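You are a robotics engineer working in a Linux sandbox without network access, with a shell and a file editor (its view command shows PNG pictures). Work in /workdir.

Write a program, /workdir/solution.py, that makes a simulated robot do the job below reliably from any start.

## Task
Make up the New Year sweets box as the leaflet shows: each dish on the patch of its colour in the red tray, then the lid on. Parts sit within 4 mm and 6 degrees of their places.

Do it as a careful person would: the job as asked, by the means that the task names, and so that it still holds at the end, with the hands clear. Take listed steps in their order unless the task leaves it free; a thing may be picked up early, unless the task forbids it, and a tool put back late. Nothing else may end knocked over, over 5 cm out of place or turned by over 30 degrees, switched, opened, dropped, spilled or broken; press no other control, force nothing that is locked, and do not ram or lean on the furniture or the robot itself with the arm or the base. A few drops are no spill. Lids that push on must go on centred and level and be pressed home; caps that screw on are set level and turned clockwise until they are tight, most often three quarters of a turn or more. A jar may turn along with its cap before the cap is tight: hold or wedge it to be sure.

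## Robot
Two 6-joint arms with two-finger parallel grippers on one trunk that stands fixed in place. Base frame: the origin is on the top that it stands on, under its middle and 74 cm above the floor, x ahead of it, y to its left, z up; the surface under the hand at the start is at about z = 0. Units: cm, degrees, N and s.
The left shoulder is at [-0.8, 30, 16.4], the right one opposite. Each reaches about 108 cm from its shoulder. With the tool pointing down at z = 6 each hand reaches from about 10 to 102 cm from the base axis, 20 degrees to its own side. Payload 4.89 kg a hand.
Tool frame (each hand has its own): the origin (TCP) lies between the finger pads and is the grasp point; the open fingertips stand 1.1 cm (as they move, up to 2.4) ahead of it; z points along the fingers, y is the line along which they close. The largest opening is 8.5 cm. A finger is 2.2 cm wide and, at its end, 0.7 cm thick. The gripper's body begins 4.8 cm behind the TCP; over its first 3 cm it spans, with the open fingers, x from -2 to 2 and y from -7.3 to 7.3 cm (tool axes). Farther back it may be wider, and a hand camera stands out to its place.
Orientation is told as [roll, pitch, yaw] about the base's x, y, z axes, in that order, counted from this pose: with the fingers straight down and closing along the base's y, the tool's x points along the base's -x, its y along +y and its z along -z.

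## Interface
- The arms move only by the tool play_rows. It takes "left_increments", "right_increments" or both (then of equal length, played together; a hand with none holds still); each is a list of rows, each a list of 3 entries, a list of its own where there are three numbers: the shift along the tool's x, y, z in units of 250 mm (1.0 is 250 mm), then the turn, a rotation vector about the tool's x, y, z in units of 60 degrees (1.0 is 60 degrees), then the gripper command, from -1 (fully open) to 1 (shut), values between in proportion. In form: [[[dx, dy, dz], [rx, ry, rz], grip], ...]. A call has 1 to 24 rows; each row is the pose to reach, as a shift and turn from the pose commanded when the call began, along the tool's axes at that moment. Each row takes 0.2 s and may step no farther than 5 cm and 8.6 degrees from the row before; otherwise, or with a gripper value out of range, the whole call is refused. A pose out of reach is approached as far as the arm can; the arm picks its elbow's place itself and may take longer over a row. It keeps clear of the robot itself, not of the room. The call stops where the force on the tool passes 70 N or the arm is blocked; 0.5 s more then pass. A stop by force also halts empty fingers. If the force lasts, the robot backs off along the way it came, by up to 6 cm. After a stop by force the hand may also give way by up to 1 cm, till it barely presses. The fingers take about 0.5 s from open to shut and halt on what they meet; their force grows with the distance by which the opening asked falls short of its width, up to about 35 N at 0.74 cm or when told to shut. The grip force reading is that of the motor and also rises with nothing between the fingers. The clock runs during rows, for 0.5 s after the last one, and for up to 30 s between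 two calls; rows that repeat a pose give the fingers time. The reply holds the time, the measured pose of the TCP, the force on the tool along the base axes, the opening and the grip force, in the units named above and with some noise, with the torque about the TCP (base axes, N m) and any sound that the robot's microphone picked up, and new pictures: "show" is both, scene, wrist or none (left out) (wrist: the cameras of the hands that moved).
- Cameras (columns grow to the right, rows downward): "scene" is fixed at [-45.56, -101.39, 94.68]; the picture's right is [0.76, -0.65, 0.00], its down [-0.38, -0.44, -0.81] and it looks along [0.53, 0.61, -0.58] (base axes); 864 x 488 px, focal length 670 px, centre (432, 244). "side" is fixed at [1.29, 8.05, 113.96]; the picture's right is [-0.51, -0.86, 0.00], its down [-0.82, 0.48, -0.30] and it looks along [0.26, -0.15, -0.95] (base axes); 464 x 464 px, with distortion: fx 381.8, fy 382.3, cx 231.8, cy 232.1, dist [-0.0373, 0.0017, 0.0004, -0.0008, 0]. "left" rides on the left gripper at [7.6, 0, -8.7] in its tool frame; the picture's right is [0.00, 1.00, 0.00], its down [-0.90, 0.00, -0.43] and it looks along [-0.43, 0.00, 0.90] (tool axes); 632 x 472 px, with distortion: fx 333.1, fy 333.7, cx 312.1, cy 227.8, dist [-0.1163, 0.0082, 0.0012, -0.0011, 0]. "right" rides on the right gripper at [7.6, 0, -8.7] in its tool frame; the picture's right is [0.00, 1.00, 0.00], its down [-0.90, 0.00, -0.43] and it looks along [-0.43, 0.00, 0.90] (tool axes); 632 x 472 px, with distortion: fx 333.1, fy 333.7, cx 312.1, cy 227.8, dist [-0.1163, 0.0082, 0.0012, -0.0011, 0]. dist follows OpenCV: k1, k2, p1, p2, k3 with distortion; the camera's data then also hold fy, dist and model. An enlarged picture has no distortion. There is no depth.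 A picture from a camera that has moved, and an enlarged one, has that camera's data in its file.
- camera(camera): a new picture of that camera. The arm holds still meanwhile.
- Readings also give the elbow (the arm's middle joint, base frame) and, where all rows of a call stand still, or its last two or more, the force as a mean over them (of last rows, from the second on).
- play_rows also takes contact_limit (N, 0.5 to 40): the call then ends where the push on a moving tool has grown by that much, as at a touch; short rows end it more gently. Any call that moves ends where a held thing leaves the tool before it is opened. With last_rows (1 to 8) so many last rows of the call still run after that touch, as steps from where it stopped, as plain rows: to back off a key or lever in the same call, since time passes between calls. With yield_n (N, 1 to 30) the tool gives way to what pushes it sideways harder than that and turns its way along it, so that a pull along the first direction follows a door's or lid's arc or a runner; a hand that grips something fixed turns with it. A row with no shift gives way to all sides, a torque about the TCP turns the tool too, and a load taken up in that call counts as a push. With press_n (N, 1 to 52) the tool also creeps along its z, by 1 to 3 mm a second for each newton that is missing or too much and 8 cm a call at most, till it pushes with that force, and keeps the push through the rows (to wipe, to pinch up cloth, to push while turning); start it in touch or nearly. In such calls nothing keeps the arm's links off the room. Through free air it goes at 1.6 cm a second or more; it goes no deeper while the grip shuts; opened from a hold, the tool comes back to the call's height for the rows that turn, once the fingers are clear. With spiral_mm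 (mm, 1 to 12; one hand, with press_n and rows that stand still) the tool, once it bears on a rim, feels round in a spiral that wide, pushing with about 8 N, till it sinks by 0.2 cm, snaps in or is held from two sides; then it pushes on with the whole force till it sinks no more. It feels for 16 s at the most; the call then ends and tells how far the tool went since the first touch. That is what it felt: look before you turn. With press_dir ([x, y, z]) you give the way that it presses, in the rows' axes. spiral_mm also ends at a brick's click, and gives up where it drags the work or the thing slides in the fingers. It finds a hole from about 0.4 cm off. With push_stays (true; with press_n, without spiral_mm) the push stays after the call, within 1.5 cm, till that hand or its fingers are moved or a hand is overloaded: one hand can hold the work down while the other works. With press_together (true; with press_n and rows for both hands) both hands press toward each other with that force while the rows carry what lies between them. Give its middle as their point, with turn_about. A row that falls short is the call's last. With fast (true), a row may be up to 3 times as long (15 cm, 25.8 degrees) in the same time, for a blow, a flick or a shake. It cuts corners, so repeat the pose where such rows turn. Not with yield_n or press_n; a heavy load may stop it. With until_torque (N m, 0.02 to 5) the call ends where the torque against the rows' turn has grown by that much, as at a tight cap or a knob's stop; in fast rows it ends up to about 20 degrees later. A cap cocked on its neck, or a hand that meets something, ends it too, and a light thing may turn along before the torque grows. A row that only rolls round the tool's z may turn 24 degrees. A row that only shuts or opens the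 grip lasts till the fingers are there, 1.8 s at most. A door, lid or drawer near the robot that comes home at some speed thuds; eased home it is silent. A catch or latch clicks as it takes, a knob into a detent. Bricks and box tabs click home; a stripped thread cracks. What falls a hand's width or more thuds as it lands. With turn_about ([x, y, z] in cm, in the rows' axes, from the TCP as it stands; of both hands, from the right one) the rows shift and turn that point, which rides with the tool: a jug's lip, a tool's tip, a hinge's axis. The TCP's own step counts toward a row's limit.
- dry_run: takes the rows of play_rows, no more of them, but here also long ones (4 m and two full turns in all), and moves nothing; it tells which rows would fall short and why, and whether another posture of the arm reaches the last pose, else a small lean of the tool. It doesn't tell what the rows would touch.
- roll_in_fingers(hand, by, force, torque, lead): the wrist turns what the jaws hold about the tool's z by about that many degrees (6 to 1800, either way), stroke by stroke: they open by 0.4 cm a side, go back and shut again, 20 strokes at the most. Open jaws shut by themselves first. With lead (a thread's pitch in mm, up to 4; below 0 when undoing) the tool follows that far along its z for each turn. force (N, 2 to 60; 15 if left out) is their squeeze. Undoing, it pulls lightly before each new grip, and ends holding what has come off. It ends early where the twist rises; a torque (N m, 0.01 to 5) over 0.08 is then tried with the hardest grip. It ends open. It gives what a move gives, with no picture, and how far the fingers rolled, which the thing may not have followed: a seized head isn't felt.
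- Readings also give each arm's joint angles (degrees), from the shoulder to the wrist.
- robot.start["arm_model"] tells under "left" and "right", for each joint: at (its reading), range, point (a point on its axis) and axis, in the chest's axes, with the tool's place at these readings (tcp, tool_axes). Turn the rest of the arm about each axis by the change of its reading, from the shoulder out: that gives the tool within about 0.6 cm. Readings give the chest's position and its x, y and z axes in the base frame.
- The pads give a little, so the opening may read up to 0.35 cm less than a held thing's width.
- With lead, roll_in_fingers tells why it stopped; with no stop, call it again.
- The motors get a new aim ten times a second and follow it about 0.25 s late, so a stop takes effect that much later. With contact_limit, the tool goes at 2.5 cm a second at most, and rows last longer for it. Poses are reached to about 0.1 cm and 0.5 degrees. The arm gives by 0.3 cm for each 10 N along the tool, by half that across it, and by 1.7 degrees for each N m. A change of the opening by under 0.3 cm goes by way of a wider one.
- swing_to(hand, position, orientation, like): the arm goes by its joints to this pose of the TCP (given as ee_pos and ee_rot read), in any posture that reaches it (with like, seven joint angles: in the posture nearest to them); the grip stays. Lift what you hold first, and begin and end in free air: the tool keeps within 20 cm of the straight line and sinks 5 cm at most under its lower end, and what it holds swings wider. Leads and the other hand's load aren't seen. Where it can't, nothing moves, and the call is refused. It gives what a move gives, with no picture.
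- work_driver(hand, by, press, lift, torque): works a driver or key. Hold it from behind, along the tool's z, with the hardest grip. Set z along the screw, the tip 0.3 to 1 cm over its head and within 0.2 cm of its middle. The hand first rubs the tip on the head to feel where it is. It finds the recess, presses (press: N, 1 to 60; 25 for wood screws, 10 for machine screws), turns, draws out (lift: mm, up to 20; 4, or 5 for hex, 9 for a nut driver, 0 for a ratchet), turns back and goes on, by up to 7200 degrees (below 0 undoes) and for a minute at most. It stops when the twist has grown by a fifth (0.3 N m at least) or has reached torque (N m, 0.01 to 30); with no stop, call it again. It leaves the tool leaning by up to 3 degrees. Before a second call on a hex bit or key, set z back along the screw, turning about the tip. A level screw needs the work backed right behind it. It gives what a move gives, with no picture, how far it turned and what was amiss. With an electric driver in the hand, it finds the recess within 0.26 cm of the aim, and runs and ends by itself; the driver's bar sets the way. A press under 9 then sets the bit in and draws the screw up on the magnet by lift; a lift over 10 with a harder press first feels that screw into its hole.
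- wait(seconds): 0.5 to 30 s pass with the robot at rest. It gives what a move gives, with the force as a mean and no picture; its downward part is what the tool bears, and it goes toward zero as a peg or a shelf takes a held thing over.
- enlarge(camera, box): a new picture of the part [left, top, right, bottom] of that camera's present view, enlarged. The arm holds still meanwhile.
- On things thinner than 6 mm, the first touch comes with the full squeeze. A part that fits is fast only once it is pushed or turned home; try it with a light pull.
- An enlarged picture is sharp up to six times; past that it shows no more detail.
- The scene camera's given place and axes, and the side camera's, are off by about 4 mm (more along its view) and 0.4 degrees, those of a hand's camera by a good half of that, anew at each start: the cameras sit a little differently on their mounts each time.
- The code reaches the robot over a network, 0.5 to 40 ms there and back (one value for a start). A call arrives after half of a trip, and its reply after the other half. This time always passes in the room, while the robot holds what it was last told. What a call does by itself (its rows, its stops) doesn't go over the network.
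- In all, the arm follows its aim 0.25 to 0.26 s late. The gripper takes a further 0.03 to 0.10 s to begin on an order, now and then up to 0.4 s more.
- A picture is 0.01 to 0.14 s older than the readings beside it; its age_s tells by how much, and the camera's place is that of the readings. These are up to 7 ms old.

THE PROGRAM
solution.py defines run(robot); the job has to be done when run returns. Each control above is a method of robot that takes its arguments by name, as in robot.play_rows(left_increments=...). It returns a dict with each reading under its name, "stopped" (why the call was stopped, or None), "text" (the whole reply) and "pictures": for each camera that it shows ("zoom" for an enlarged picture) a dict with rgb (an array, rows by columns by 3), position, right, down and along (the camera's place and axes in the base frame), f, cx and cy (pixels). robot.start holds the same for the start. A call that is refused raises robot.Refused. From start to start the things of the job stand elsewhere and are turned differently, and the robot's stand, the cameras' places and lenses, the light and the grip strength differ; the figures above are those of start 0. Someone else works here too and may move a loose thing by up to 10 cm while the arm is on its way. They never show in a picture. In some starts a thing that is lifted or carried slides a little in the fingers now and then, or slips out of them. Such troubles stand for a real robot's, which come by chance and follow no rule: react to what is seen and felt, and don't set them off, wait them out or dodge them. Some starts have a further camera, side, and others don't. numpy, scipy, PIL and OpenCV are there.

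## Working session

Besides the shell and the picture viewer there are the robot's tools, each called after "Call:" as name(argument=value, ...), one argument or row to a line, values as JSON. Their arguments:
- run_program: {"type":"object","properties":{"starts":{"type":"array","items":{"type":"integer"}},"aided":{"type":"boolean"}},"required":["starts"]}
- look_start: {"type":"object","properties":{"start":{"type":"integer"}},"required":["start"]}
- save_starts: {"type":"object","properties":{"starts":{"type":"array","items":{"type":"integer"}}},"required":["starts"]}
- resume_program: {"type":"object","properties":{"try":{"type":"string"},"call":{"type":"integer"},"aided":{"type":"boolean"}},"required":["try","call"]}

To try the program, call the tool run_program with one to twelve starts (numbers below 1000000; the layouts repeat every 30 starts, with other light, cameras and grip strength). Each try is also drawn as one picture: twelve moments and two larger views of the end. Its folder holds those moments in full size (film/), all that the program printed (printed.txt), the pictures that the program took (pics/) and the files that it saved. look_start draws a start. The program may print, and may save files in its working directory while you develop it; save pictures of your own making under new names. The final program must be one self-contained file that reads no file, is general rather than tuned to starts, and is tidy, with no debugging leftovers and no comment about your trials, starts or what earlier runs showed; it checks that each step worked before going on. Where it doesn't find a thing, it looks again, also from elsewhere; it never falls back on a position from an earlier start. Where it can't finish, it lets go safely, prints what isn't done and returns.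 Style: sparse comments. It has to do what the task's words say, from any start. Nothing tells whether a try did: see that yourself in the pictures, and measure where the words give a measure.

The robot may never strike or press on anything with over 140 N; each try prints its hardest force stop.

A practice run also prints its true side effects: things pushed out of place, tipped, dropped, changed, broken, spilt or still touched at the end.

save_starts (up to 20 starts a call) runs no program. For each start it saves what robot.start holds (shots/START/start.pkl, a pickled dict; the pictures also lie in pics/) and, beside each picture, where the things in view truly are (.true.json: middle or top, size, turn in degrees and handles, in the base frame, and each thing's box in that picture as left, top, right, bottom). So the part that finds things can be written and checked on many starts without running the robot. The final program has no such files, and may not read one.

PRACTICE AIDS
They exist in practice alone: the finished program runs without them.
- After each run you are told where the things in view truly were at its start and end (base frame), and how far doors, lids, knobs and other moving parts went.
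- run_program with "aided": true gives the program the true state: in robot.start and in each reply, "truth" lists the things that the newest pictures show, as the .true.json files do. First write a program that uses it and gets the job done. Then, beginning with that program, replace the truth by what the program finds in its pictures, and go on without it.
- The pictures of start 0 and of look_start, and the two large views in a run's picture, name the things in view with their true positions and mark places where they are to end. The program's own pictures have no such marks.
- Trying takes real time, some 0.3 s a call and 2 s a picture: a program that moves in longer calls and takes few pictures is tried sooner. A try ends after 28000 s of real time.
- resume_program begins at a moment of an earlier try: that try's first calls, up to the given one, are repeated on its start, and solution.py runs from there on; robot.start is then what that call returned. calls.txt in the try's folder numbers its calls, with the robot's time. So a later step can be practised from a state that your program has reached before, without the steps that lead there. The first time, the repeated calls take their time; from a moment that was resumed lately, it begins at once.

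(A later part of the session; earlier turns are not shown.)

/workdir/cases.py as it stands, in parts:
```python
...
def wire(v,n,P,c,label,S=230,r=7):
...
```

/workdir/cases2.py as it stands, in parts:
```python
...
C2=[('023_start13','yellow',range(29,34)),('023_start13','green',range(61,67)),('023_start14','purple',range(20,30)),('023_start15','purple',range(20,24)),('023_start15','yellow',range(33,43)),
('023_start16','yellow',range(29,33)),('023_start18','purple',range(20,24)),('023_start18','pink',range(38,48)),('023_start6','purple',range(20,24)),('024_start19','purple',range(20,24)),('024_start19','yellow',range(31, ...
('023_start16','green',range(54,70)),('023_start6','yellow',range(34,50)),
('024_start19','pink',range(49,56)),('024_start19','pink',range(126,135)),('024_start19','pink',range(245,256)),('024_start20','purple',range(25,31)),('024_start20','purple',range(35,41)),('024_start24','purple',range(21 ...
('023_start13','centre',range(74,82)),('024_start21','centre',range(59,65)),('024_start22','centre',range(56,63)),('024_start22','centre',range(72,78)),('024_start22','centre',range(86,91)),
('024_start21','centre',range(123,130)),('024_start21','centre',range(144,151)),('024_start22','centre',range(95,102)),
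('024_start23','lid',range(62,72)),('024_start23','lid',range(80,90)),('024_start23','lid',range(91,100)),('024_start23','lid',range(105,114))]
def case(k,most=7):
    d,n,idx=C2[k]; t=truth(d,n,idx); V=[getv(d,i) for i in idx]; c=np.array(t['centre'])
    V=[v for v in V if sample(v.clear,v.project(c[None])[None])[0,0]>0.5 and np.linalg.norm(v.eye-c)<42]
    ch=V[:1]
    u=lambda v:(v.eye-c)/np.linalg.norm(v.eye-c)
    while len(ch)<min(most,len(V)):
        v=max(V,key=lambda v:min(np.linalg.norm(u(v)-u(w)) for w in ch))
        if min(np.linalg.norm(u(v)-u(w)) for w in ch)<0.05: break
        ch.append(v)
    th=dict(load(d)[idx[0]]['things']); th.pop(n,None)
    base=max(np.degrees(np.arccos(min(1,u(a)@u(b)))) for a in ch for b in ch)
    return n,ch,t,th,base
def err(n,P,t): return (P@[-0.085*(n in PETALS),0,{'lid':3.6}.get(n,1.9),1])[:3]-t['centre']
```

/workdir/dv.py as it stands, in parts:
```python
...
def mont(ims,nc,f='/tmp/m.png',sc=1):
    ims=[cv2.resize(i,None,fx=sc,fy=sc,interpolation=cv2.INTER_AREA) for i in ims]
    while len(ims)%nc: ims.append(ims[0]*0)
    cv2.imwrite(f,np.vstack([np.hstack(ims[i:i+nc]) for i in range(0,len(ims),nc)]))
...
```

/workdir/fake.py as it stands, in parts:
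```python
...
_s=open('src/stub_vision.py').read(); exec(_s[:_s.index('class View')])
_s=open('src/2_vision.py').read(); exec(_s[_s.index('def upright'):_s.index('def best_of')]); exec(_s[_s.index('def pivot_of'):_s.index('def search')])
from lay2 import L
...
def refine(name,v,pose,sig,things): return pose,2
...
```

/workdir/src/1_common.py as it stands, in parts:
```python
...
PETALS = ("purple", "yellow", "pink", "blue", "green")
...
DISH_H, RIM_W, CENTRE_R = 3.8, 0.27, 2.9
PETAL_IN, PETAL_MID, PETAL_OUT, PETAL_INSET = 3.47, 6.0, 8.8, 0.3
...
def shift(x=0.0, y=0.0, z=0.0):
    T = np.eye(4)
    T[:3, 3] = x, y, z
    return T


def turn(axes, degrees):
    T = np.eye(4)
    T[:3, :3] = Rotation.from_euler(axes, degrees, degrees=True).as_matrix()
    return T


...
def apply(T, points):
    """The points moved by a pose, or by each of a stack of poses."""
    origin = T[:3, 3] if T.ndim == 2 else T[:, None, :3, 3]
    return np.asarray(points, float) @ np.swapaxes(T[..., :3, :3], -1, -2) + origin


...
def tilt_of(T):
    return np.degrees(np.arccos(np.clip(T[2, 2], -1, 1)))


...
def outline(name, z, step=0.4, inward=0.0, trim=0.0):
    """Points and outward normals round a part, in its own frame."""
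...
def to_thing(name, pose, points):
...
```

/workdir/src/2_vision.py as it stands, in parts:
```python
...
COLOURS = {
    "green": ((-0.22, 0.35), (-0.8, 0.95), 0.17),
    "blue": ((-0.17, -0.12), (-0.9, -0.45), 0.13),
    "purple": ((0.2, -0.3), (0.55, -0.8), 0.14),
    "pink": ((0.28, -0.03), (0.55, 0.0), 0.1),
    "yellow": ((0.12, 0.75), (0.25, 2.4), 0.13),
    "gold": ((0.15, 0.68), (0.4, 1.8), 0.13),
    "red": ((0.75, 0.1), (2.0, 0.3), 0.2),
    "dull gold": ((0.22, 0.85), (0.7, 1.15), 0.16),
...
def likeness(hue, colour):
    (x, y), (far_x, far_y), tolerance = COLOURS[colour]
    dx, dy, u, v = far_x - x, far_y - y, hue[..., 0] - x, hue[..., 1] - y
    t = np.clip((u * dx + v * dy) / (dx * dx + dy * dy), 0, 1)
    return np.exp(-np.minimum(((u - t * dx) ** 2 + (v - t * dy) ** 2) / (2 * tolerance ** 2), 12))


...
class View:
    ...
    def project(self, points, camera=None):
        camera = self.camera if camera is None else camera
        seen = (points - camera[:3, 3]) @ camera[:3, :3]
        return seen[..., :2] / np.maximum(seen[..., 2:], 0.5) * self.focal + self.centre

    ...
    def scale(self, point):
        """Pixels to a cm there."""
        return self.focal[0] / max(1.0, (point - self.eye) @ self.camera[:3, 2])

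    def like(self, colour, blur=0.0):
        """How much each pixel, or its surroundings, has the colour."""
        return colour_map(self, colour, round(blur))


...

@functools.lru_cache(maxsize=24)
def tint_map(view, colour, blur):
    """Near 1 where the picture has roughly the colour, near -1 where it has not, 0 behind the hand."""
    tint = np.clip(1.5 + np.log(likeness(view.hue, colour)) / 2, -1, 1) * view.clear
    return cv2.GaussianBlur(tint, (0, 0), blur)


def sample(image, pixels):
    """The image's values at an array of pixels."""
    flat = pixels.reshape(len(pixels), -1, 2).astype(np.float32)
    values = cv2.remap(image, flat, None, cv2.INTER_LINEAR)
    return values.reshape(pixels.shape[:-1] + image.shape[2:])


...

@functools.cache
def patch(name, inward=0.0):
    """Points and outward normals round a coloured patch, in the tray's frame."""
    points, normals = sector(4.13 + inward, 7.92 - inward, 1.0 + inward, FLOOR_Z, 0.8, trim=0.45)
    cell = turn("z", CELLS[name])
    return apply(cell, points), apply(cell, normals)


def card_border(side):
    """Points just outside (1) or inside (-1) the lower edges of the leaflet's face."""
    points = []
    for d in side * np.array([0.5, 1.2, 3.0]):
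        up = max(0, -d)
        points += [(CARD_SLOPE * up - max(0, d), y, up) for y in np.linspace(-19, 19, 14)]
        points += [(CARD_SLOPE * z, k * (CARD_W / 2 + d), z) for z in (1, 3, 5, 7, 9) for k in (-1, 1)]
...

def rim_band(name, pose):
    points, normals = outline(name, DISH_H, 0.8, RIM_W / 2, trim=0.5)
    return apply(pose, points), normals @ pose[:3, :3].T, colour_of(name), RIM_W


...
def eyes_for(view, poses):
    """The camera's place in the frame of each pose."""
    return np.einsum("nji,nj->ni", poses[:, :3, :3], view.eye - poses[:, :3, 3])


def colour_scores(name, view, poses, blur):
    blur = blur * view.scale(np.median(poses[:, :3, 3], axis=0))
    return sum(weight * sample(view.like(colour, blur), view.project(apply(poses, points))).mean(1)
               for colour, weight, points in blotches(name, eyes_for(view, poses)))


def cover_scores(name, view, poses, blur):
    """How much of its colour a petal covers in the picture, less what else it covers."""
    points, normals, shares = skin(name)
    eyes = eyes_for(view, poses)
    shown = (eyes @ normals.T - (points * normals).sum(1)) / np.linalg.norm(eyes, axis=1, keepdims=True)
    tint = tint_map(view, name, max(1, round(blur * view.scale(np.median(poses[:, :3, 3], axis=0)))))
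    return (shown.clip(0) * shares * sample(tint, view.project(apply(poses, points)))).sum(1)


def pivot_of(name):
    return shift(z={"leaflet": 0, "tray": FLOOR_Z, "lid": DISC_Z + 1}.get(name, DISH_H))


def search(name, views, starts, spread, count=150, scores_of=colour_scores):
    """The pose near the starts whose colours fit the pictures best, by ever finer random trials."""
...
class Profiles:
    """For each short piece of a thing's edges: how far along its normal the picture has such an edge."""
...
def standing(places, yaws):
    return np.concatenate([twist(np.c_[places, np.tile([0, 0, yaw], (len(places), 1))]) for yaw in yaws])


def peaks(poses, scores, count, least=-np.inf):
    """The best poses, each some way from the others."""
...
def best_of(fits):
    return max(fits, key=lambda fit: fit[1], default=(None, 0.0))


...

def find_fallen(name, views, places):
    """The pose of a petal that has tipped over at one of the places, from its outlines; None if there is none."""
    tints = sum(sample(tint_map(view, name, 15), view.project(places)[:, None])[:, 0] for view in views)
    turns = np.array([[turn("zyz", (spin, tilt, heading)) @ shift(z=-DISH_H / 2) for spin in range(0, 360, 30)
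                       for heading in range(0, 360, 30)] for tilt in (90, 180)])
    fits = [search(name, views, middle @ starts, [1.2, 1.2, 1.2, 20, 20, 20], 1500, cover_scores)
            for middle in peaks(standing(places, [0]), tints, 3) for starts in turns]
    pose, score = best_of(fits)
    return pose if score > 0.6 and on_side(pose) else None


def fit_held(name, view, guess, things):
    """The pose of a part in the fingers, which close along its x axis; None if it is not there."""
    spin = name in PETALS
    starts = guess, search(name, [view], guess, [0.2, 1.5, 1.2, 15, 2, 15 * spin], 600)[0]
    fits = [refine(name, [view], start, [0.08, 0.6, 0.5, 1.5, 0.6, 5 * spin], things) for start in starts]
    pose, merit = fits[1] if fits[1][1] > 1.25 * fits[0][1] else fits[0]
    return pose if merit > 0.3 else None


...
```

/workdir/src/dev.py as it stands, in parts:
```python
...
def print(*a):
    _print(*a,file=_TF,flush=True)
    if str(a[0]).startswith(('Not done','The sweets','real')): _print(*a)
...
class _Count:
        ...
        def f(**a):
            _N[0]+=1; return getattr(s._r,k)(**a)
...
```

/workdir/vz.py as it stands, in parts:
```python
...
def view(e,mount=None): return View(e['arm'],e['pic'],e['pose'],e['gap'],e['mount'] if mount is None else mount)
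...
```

View /tmp/m.png

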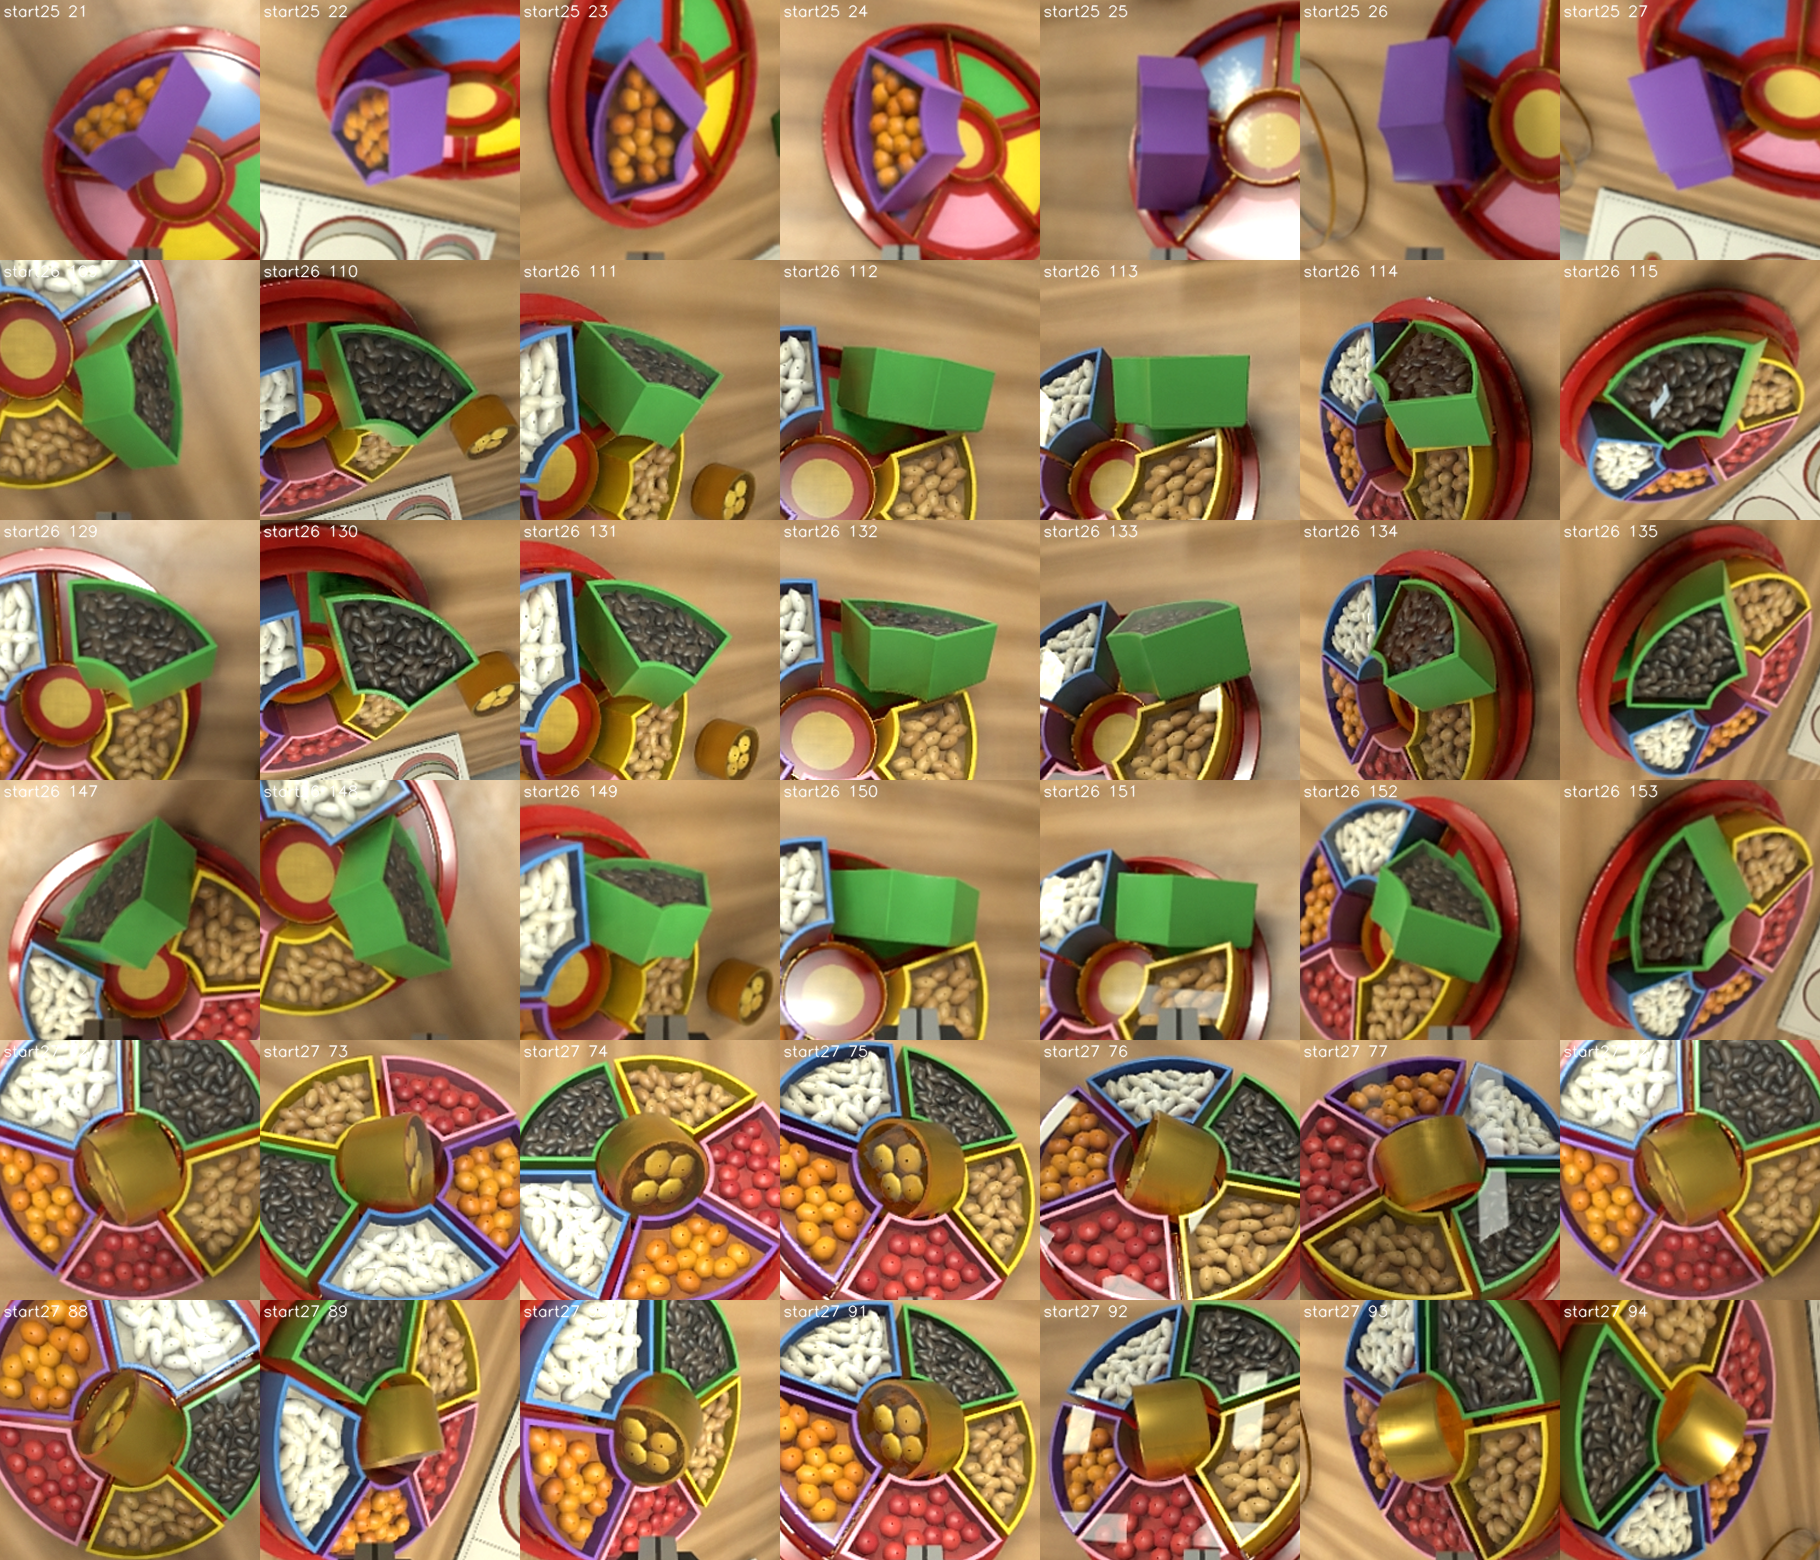

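```bash
cd /workdir && export OMP_NUM_THREADS=1 OPENBLAS_NUM_THREADS=1 && python3 - <<'E'
s=open('cases2.py').read()
s=s.replace("def case(k","""C2+=[('026_start25','purple',range(18,28)),('026_start26','yellow',range(32,39)),('026_start26','blue',range(76,85)),('026_start26','green',range(106,116)),('026_start26','green',range(116,122)),('026_start26','green',range(129,136)),('026_start26','green',range(137,144)),('026_start26','green',range(145,154)),('026_start26','green',range(164,171)),('026_start26','green',range(171,179)),
('026_start27','centre',range(72,78)),('026_start27','centre',range(85,95)),('026_start27','centre',range(97,106)),('026_start27','centre',range(59,65)),('026_start28','centre',range(55,60)),('026_start28','centre',range(66,73)),('026_start28','centre',range(81,86)),
('026_start23','lid',range(95,101)),('026_start23','lid',range(108,114)),('026_start23','lid',range(128,135))]
def case(k""").replace("most=7","most=10")
open('cases2.py','w').write(s)
E
cat > t37.py <<'E'
from cases2 import *
ims=[]
for k in (42,43,44,20):
    n,V,t,th,base=case(k); c=np.array(t['centre']); F=[]
    for h in range(0,360,15):
        P=shift(*c)@turn('yz',(t['tilt'],h))@shift(z=-1.9)
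        eyes = apply(np.linalg.inv(P @ pivot_of(n)), [view.eye for view in V])
        A = [view for view, (x, y, z) in zip(V, eyes) if z > 0.5 * np.hypot(x, y)]
        if not A: continue
        Q,m=refine(n,A,P,[0.3,0.3,0.3,3,3,0],th); F.append((m,h,Q,A))
    F.sort(key=lambda f:-f[0])
    for m,h,Q,A in F[:3]: print(k,'%.2f'%m,h,err(n,Q,t),'%.0f'%tilt_of(Q),len(A),np.array([(Profiles(n,v,Q,0.3,th).clear.mean(),colour_scores(n,v,Q[None],0.05)[0],refine(n,[v],Q,[0.01]*6,th)[1]) for v in A]).T.round(2).tolist())
    m,h,Q,A=F[0]
    for v in (A*3)[:3]:
        ims.append(wire(v,n,Q,c,str(k),S=300,r=5)); w=copy.copy(v) if 0 else v; rgb=v.rgb; v.rgb=np.repeat(v.like('gold')[...,None]*190,3,2); ims.append(wire(v,n,None,c,'',S=300,r=5)); v.rgb=rgb
mont(ims,6)
E
python3 t37.py
```

```text
42 0.56 150 [ 0.24  0.18 -0.21] 58 3 [[0.86, 0.71, 0.71], [0.72, 0.65, 0.68], [0.44, 0.35, 0.75]]
42 0.48 30 [-0.32  0.35 -0.28] 64 3 [[0.76, 0.62, 0.76], [0.49, 0.63, 0.73], [0.35, 0.54, 0.59]]
42 0.46 45 [-0.22  0.17 -0.03] 62 2 [[0.62, 0.71], [0.69, 0.67], [0.59, 0.35]]
43 0.39 15 [-0.26  0.27 -0.26] 65 2 [[0.71, 0.62], [0.52, 0.64], [0.42, 0.15]]
43 0.37 0 [-0.46  0.38 -0.17] 65 2 [[0.86, 0.76], [0.52, 0.65], [0.4, 0.25]]
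43 0.31 345 [-0.22  0.5   0.14] 65 2 [[0.71, 0.76], [0.49, 0.61], [0.38, 0.12]]
44 0.38 30 [-0.26  0.25 -0.37] 62 2 [[0.67, 0.57], [0.51, 0.62], [0.34, 0.0]]
44 0.34 0 [-0.29  0.2   0.11] 64 2 [[0.81, 0.71], [0.5, 0.62], [0.42, 0.17]]
44 0.31 345 [-0.2   0.57 -0.04] 65 2 [[0.67, 0.76], [0.49, 0.61], [0.38, 0.25]]
20 0.91 165 [0.36 0.27 0.08] 50 3 [[0.86, 0.76, 0.67], [0.71, 0.7, 0.72], [0.66, 0.86, 1.0]]
20 0.66 225 [ 0.25 -0.27  0.01] 54 3 [[0.86, 0.76, 0.86], [0.56, 0.56, 0.65], [0.63, 0.52, 0.74]]
20 0.64 180 [ 0.32  0.29 -0.02] 49 3 [[0.86, 0.81, 0.81], [0.71, 0.68, 0.73], [0.6, 0.58, 0.78]]
```

View /tmp/m.png

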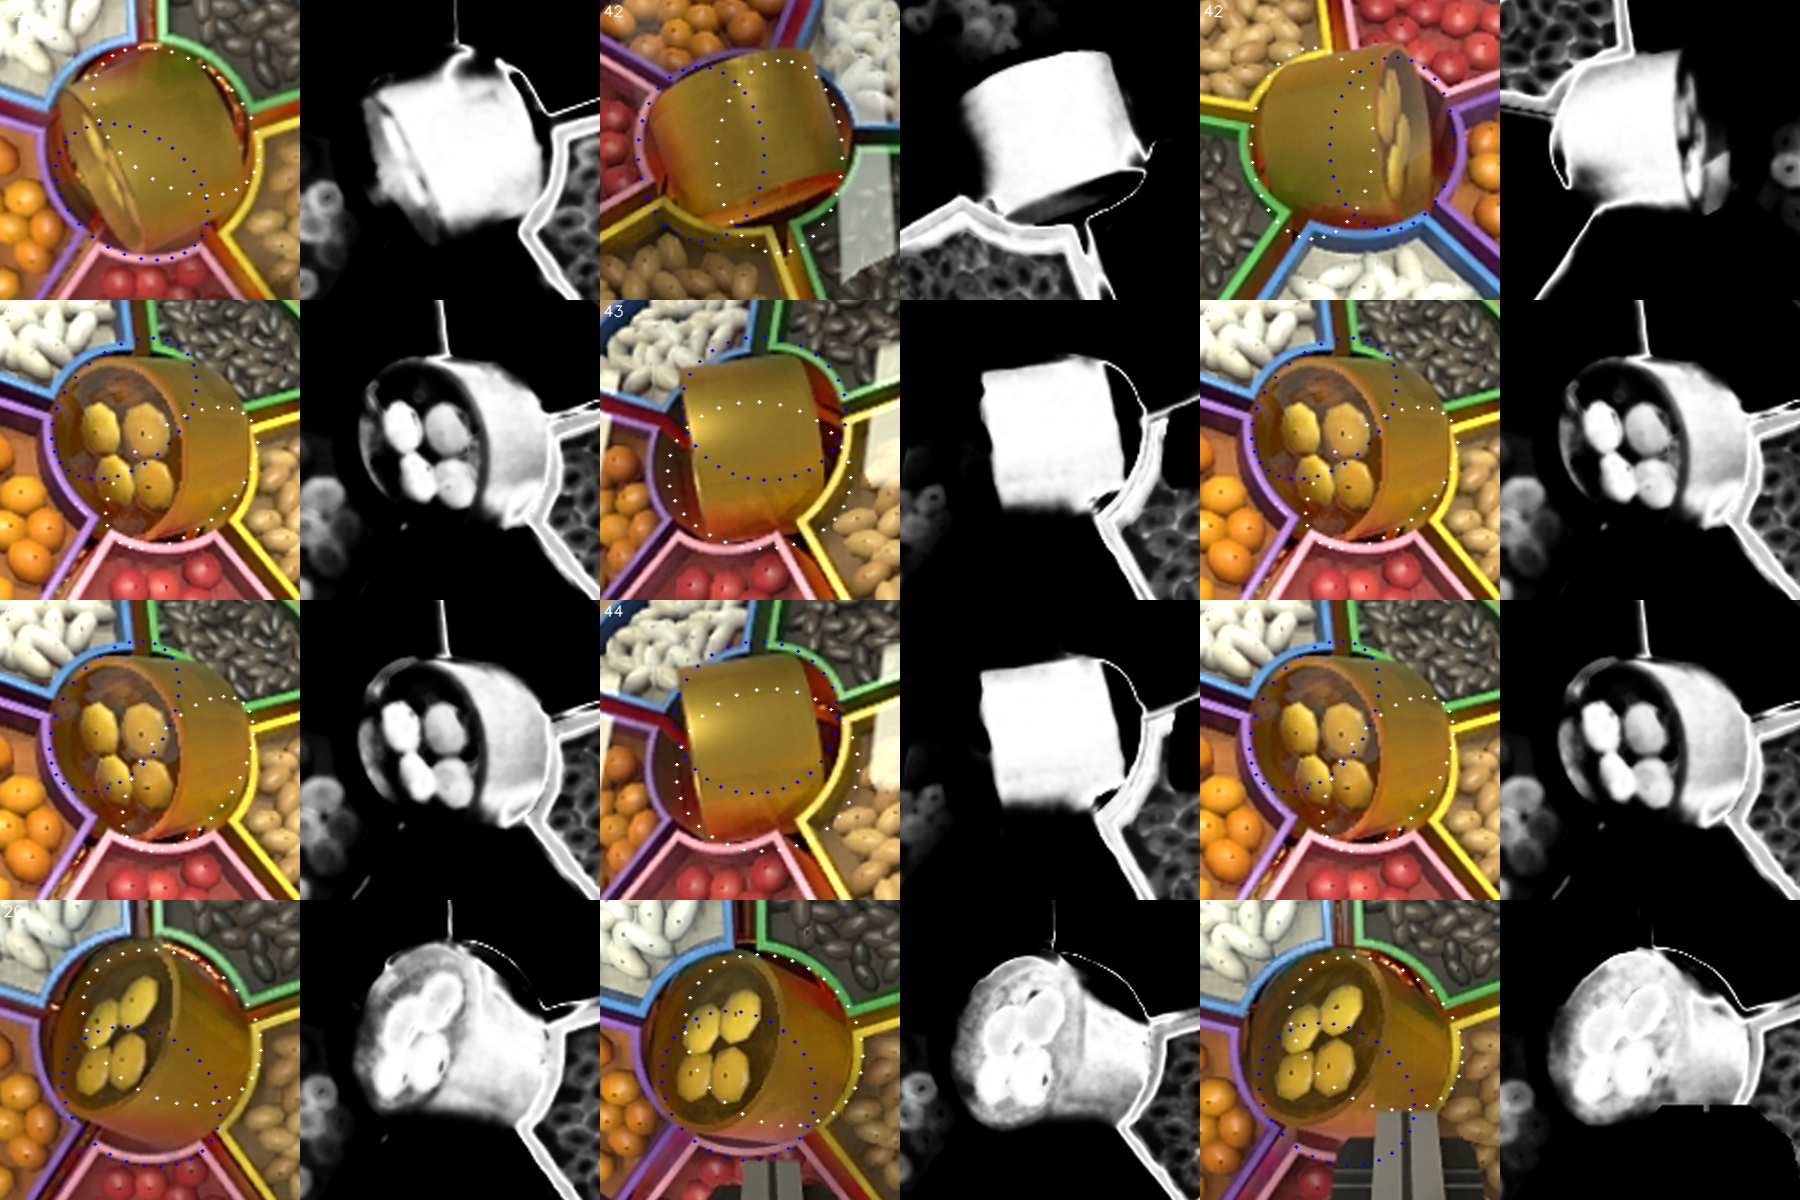

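```bash
cd /workdir && export OMP_NUM_THREADS=1 OPENBLAS_NUM_THREADS=1 && cat > t38.py <<'E'
from cases2 import *
ims=[]
COLOURS['brass']=((0.15,0.75),(0.6,1.7),0.13)
def grain(v):
    light=np.log(v.rgb.sum(-1)+30)
    return np.clip(cv2.GaussianBlur(np.abs(cv2.GaussianBlur(light,(0,0),1)-cv2.GaussianBlur(light,(0,0),2.5)),(0,0),3)/0.02,0,2)
for k,js in ((42,(0,1,2)),(43,(3,4,5)),(27,(0,1,2)),(26,(0,1,2)),(35,(1,2,3)),(32,(1,2,3)),(7,(0,1,2)),(4,(0,1,2)),(34,(1,2,3))):
    n,V,t,th,base=case(k); c=np.array(t['centre'])
    for j in js:
        v=V[j]; ims.append(wire(v,n,None,c,str(k),S=200,r=6)); g=grain(v); 
        col='brass' if n=='centre' else n
        v.rgb=np.repeat(g[...,None]*95,3,2); ims.append(wire(v,n,None,c,'',S=200,r=6))
        v.rgb=np.repeat((1+tint_map(v,col,1))[...,None]*95,3,2); ims.append(wire(v,n,None,c,'',S=200,r=6))
mont(ims,9)
E
python3 t38.py
```

```text
(no output)
```

View /tmp/m.png

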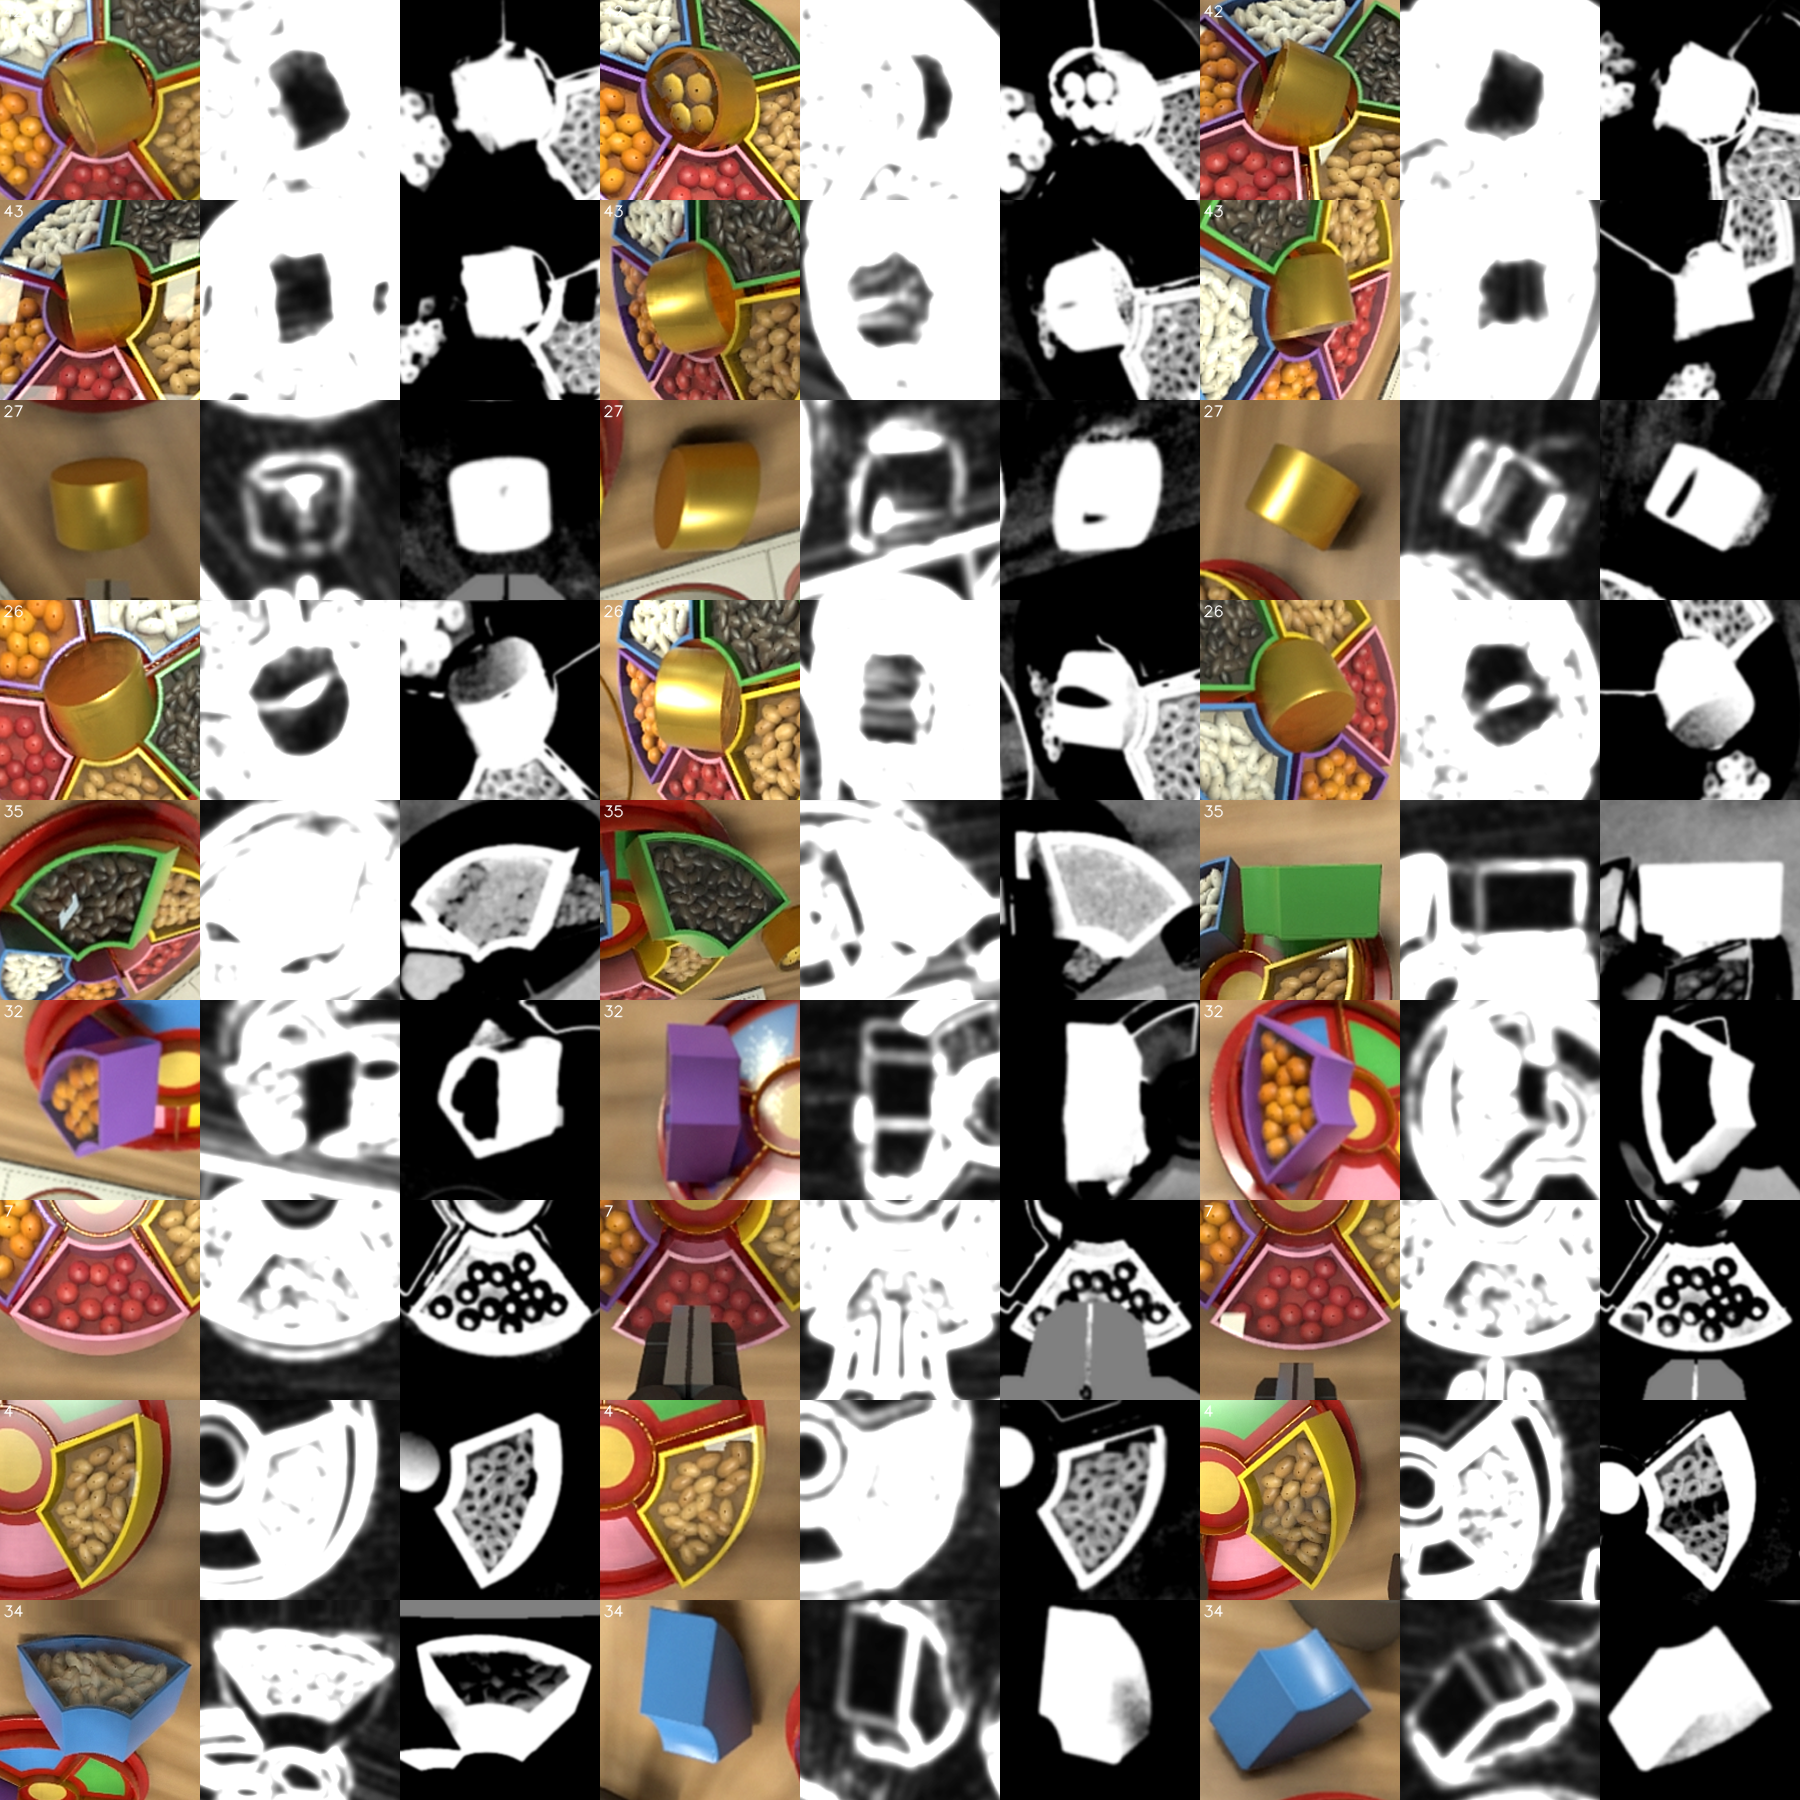

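```bash
cd /workdir && export OMP_NUM_THREADS=1 OPENBLAS_NUM_THREADS=1 && python3 - <<'E'
def rep(a,b,cnt=1):
    global s
    assert s.count(a)==cnt,(a,s.count(a)); s=s.replace(a,b)
def between(a,b,new):
    global s
    i=s.index(a); j=s.index(b,i); s=s[:i]+new+s[j:]
p='src/2_vision.py'; s=open(p).read()
rep('''    "red": ((0.75''','''    "brass": ((0.15, 0.75), (0.6, 1.7), 0.13),
    "red": ((0.75''')
between('@functools.lru_cache(maxsize=24)','def sample(','''@functools.lru_cache(maxsize=24)
def surface_map(view, name, blur):
    """From -1 to 1: whether the picture has roughly a dish's colour, and whether it is smooth."""
    if blur:
        return cv2.GaussianBlur(surface_map(view, name, 0), (0, 0), blur)
    tint = 1.5 + np.log(likeness(view.hue, name if name in PETALS else "brass")) / (1.2 if name == "green" else 2)
    light = np.log(view.rgb.sum(-1) + 30)
    grain = np.abs(cv2.GaussianBlur(light, (0, 0), 1) - cv2.GaussianBlur(light, (0, 0), 2.5))
    smooth = 1.2 - cv2.GaussianBlur(grain, (0, 0), 3) / 0.02
    return np.dstack([tint, smooth]).clip(-1, 1) * view.clear[..., None]


''')
between('@functools.cache\ndef skin','def rim_band(','''@functools.cache
def skin(name):
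    """Points and outward normals all over a dish, and how much its colour and its smoothness count at each."""
    grid = np.array(list(itertools.product(np.arange(-4.4, 5, 0.8), np.arange(-4.4, 5, 0.8), [0.0])))
    depth = -to_thing(name, shift(z=-DISH_H / 2), grid)
    faces = [(*outline(name, z, 0.8), [1, 0.6 * (1 < z < 3)]) for z in (0.45, 1.4, 2.4, 3.35)]
    faces += [(grid[depth > 0], [0, 0, -1], [0.85, 0]), (grid[depth > 0.7], [0, 0, -1], [0, 0.6]),
              (grid[depth > 0.7] + [0, 0, DISH_H], [0, 0, 1], [0, -0.8]),
              (outline(name, DISH_H, 0.8, RIM_W / 2)[0], [0, 0, 1], [0.7, 0])]
    faces = [(points, normals + 0 * points, np.tile(weights, (len(points), 1))) for points, normals, weights in faces]
    return [np.vstack(column) for column in zip(*faces)]


''')
between('def cover_scores(','def pivot_of(','''def cover_scores(name, view, poses, blur):
    """How much of what a dish would cover in the picture looks like that side of it."""
    points, normals, weights = skin(name)
    eyes = eyes_for(view, poses)
    shown = (eyes @ normals.T - (points * normals).sum(1)) / np.linalg.norm(eyes, axis=1, keepdims=True)
    surface = surface_map(view, name, round(blur * view.scale(np.median(poses[:, :3, 3], axis=0))))
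    looks = (weights * sample(surface, view.project(apply(poses, points)))).sum(-1)
    return 4 * (shown.clip(0) * looks).mean(1)


''')
between('def find_fallen(','def fit_held(','''def find_fallen(name, views, places):
    """The pose of a dish that has tipped over at one of the places, from its outlines, and its score."""
    tints = sum(sample(surface_map(view, name, 15), view.project(places)[:, None])[:, 0, 0] for view in views)
    turns = np.array([[turn("zyz", (spin, tilt, heading)) @ shift(z=-DISH_H / 2) for heading in range(0, 360, 30)
                       for spin in range(0, 360, 30 if name in PETALS else 360)] for tilt in (55, 90, 125, 180)])
    return best_of(search(name, views, middle @ starts, [1.2, 1.2, 1.2, 20, 20, 20], 1500, cover_scores)
                   for middle in peaks(standing(places, [0]), tints, 3) for starts in turns)


''')
open(p,'w').write(s)
E
cat > t39.py <<'E'
from cases2 import *
import sys,vz
_b=best_of; LAST=[]
def bo(f):
    f=list(f); r=_b(f); alt=[x[1] for x in f if x[0][:3,2]@r[0][:3,2]<0.75 or np.linalg.norm((x[0]-r[0])@[0,0,1.9,1])>2]; LAST.append('alt %.2f'%max(alt+[0])); return r
vz.best_of=bo
ims=[]
for k in eval(sys.argv[1]):
    n,V,t,th,base=case(k); t0=time.time(); LAST.clear()
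    places=np.array(list(itertools.product(range(-16, 17), range(-16, 17), range(2,7))))+(np.array(t['centre'])+[4.3,-3.2,0])*[1,1,0]
    P,m=find_fallen(n,V,places)
    print(k,C2[k][0],n,len(V),'base %.0f'%base,'m %.2f'%m,LAST,err(n,P,t),'tilt %.0f/%s'%(tilt_of(P),t['tilt']),'%.0fs'%(time.time()-t0),flush=True)
    ims+=[wire(v,n,P,t['centre'],f'{k}',S=190) for v in (V+V)[:2]]
mont(ims,10,f=sys.argv[2])
E
(python3 t39.py "(12,13,16,18,19,32,34,35,36,38,39,40)" /tmp/m1.png > /tmp/o1 2>&1 &  python3 t39.py "(20,21,25,26,27,42,43,44,48,41,14,15,37,33)" /tmp/m2.png > /tmp/o2 2>&1; wait); cat /tmp/o1 /tmp/o2 | sort -n
```

```text
12 023_start6 yellow 8 base 40 m 0.85 ['alt 0.67'] [ 0.18  0.01 -0.25] tilt 89/90 54s
13 024_start19 pink 7 base 79 m 0.90 ['alt 0.78'] [ 0.18  0.06 -0.12] tilt 94/90 42s
14 024_start19 pink 8 base 82 m 0.77 ['alt 0.67'] [ 0.12  0.07 -0.17] tilt 93/90 45s
15 024_start19 pink 8 base 79 m 0.78 ['alt 0.68'] [ 0.31 -0.06 -0.27] tilt 89/90 47s
16 024_start20 purple 6 base 82 m 0.73 ['alt 0.57'] [-0.02 -0.17 -0.03] tilt 92/90 36s
18 024_start24 purple 6 base 90 m 0.64 ['alt 0.50'] [ 0.   -0.02  0.09] tilt 87/90 36s
19 024_start24 purple 6 base 77 m 0.86 ['alt 0.67'] [-0.11  0.02 -0.13] tilt 179/180 36s
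20 023_start13 centre 4 base 35 m 0.58 ['alt 0.53'] [ 0.18  0.22 -2.66] tilt 153/50 17s
21 024_start21 centre 6 base 103 m 0.45 ['alt 0.44'] [-0.19  0.11 -0.32] tilt 176/0 24s
25 024_start21 centre 7 base 91 m 0.86 ['alt 0.72'] [ 0.02  0.13 -0.23] tilt 176/180 29s
26 024_start21 centre 7 base 86 m 0.48 ['alt 0.47'] [-0.07  0.84 -0.29] tilt 99/121 29s
27 024_start22 centre 7 base 80 m 0.67 ['alt 0.60'] [ 0.1   0.3  -0.21] tilt 92/90 28s
32 026_start25 purple 9 base 90 m 0.63 ['alt 0.31'] [-0.06  0.02 -0.01] tilt 61/62 53s
33 026_start26 yellow 7 base 102 m 0.57 ['alt 0.29'] [-0.42  0.19 -0.16] tilt 29/27 38s
34 026_start26 blue 9 base 89 m 0.74 ['alt 0.59'] [ 0.   -0.07 -0.08] tilt 88/90 51s
35 026_start26 green 9 base 91 m 0.59 ['alt 0.23'] [-0.04  0.01 -0.1 ] tilt 56/56 53s
36 026_start26 green 6 base 99 m 0.53 ['alt 0.25'] [-0.06 -0.07  0.04] tilt 58/56 34s
37 026_start26 green 7 base 91 m 0.46 ['alt 0.13'] [-0.    0.    0.11] tilt 42/39 42s
38 026_start26 green 7 base 94 m 0.53 ['alt 0.17'] [ 0.05 -0.09 -0.12] tilt 52/49 39s
39 026_start26 green 8 base 84 m 0.63 ['alt 0.46'] [ 0.06 -0.13 -0.22] tilt 70/68 37s
40 026_start26 green 6 base 76 m 0.87 ['alt 0.78'] [ 0.23  0.06 -0.11] tilt 178/180 29s
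41 026_start26 green 7 base 81 m 0.87 ['alt 0.72'] [ 0.1  -0.04 -0.04] tilt 178/180 42s
42 026_start27 centre 6 base 72 m 0.48 ['alt 0.45'] [ 0.16  0.97 -0.85] tilt 173/65 24s
43 026_start27 centre 9 base 88 m 0.45 ['alt 0.42'] [ 0.43  0.93 -0.5 ] tilt 162/65 38s
44 026_start27 centre 7 base 88 m 0.39 ['alt 0.39'] [ 1.87  5.46 -1.06] tilt 17/65 28s
48 026_start28 centre 5 base 78 m 0.40 ['alt 0.34'] [ 0.73  2.18 -0.61] tilt 37/11 20s
```

```bash
cd /workdir && export OMP_NUM_THREADS=1 OPENBLAS_NUM_THREADS=1 && cat > t40.py <<'E'
from cases2 import *
import sys,vz
LEVEL=float(sys.argv[3])
def cs(name, view, poses, blur):
    points, normals, weights = skin(name)
    eyes = eyes_for(view, poses)
    shown = (eyes @ normals.T - (points * normals).sum(1)) / np.linalg.norm(eyes, axis=1, keepdims=True)
    surface = surface_map(view, name, round(blur * view.scale(np.median(poses[:, :3, 3], axis=0))))
    points=apply(poses, points)
    looks = (weights * sample(surface, view.project(points))).sum(-1)
    over=np.linalg.norm(points[...,:2]-TR[:2,3],axis=-1)<PETAL_OUT
    return 4 * (shown.clip(0) * looks * np.where(over,(points[...,2]-LEVEL).clip(0,1),1)).mean(1)
vz.cover_scores=cs
_b=best_of; LAST=[]
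def bo(f):
    f=list(f); r=_b(f); alt=[x[1] for x in f if x[0][:3,2]@r[0][:3,2]<0.75 or np.linalg.norm((x[0]-r[0])@[0,0,1.9,1])>2]; LAST.append('alt %.2f'%max(alt+[0])); return r
vz.best_of=bo
ims=[]
for k in eval(sys.argv[1]):
    n,V,t,th,base=case(k); t0=time.time(); LAST.clear(); TR=th['tray']
    places=np.array(list(itertools.product(range(-16, 17), range(-16, 17), range(2,7))))+(np.array(t['centre'])+[4.3,-3.2,0])*[1,1,0]
    P,m=find_fallen(n,V,places)
    print(LEVEL,k,C2[k][0],n,len(V),'base %.0f'%base,'m %.2f'%m,LAST,err(n,P,t),'tilt %.0f/%s'%(tilt_of(P),t['tilt']),P[:3,2],'%.0fs'%(time.time()-t0),flush=True)
    ims+=[wire(v,n,P,t['centre'],f'{k}',S=190) for v in (V+V)[:5]]
mont(ims,10,f=sys.argv[2])
E
(python3 t40.py "(20,26,42,43,44,48,21,45)" /tmp/m1.png 2.0 > /tmp/o1 2>&1 &  python3 t40.py "(20,26,42,43,44,48,21,45)" /tmp/m2.png 3.2 > /tmp/o2 2>&1; wait); cat /tmp/o1 /tmp/o2
```

```text
2.0 20 023_start13 centre 4 base 35 m 0.56 ['alt 0.49'] [ 0.13  0.24 -1.06] tilt 149/50 [-0.19 -0.47 -0.86] 21s
2.0 26 024_start21 centre 7 base 86 m 0.53 ['alt 0.47'] [ 0.34  1.   -1.77] tilt 175/121 [ 0.04  0.07 -1.  ] 30s
2.0 42 026_start27 centre 6 base 72 m 0.53 ['alt 0.45'] [ 0.06  0.73 -1.15] tilt 179/65 [-0.01  0.01 -1.  ] 26s
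2.0 43 026_start27 centre 9 base 88 m 0.50 ['alt 0.42'] [ 0.26  1.01 -1.44] tilt 171/65 [ 0.12  0.1  -0.99] 46s
2.0 44 026_start27 centre 7 base 88 m 0.43 ['alt 0.40'] [ 0.09  0.58 -1.06] tilt 171/65 [ 0.1  -0.11 -0.99] 34s
2.0 48 026_start28 centre 5 base 78 m 0.40 ['alt 0.31'] [-0.21  2.08 -0.24] tilt 49/11 [-0.68  0.33  0.65] 22s
2.0 21 024_start21 centre 6 base 103 m 0.45 ['alt 0.44'] [-0.17  0.09 -0.22] tilt 177/0 [ 0.    0.06 -1.  ] 31s
2.0 45 026_start27 centre 6 base 92 m 0.56 ['alt 0.55'] [ 0.19 -0.11 -0.12] tilt 13/0 [ 0.17 -0.14  0.98] 28s
3.2 20 023_start13 centre 4 base 35 m 0.53 ['alt 0.47'] [ 0.2   0.68 -1.53] tilt 179/50 [-0.01 -0.02 -1.  ] 19s
3.2 26 024_start21 centre 7 base 86 m 0.57 ['alt 0.48'] [ 0.01  0.59 -1.49] tilt 177/121 [-0.03  0.05 -1.  ] 31s
3.2 42 026_start27 centre 6 base 72 m 0.58 ['alt 0.45'] [ 0.08  0.62 -1.06] tilt 177/65 [-0.   -0.04 -1.  ] 24s
3.2 43 026_start27 centre 9 base 88 m 0.57 ['alt 0.43'] [ 0.21  0.83 -1.22] tilt 175/65 [ 0.08  0.01 -1.  ] 41s
3.2 44 026_start27 centre 7 base 88 m 0.51 ['alt 0.41'] [ 0.14  0.77 -1.1 ] tilt 175/65 [ 0.08 -0.05 -1.  ] 32s
3.2 48 026_start28 centre 5 base 78 m 0.39 ['alt 0.36'] [-0.18  1.94  0.73] tilt 42/11 [-0.52  0.43  0.74] 23s
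3.2 21 024_start21 centre 6 base 103 m 0.45 ['alt 0.44'] [-0.15  0.11 -0.25] tilt 178/0 [-0.02  0.02 -1.  ] 30s
3.2 45 026_start27 centre 6 base 92 m 0.58 ['alt 0.56'] [ 0.15 -0.15 -0.11] tilt 11/0 [-0.03  0.19  0.98] 29s
```

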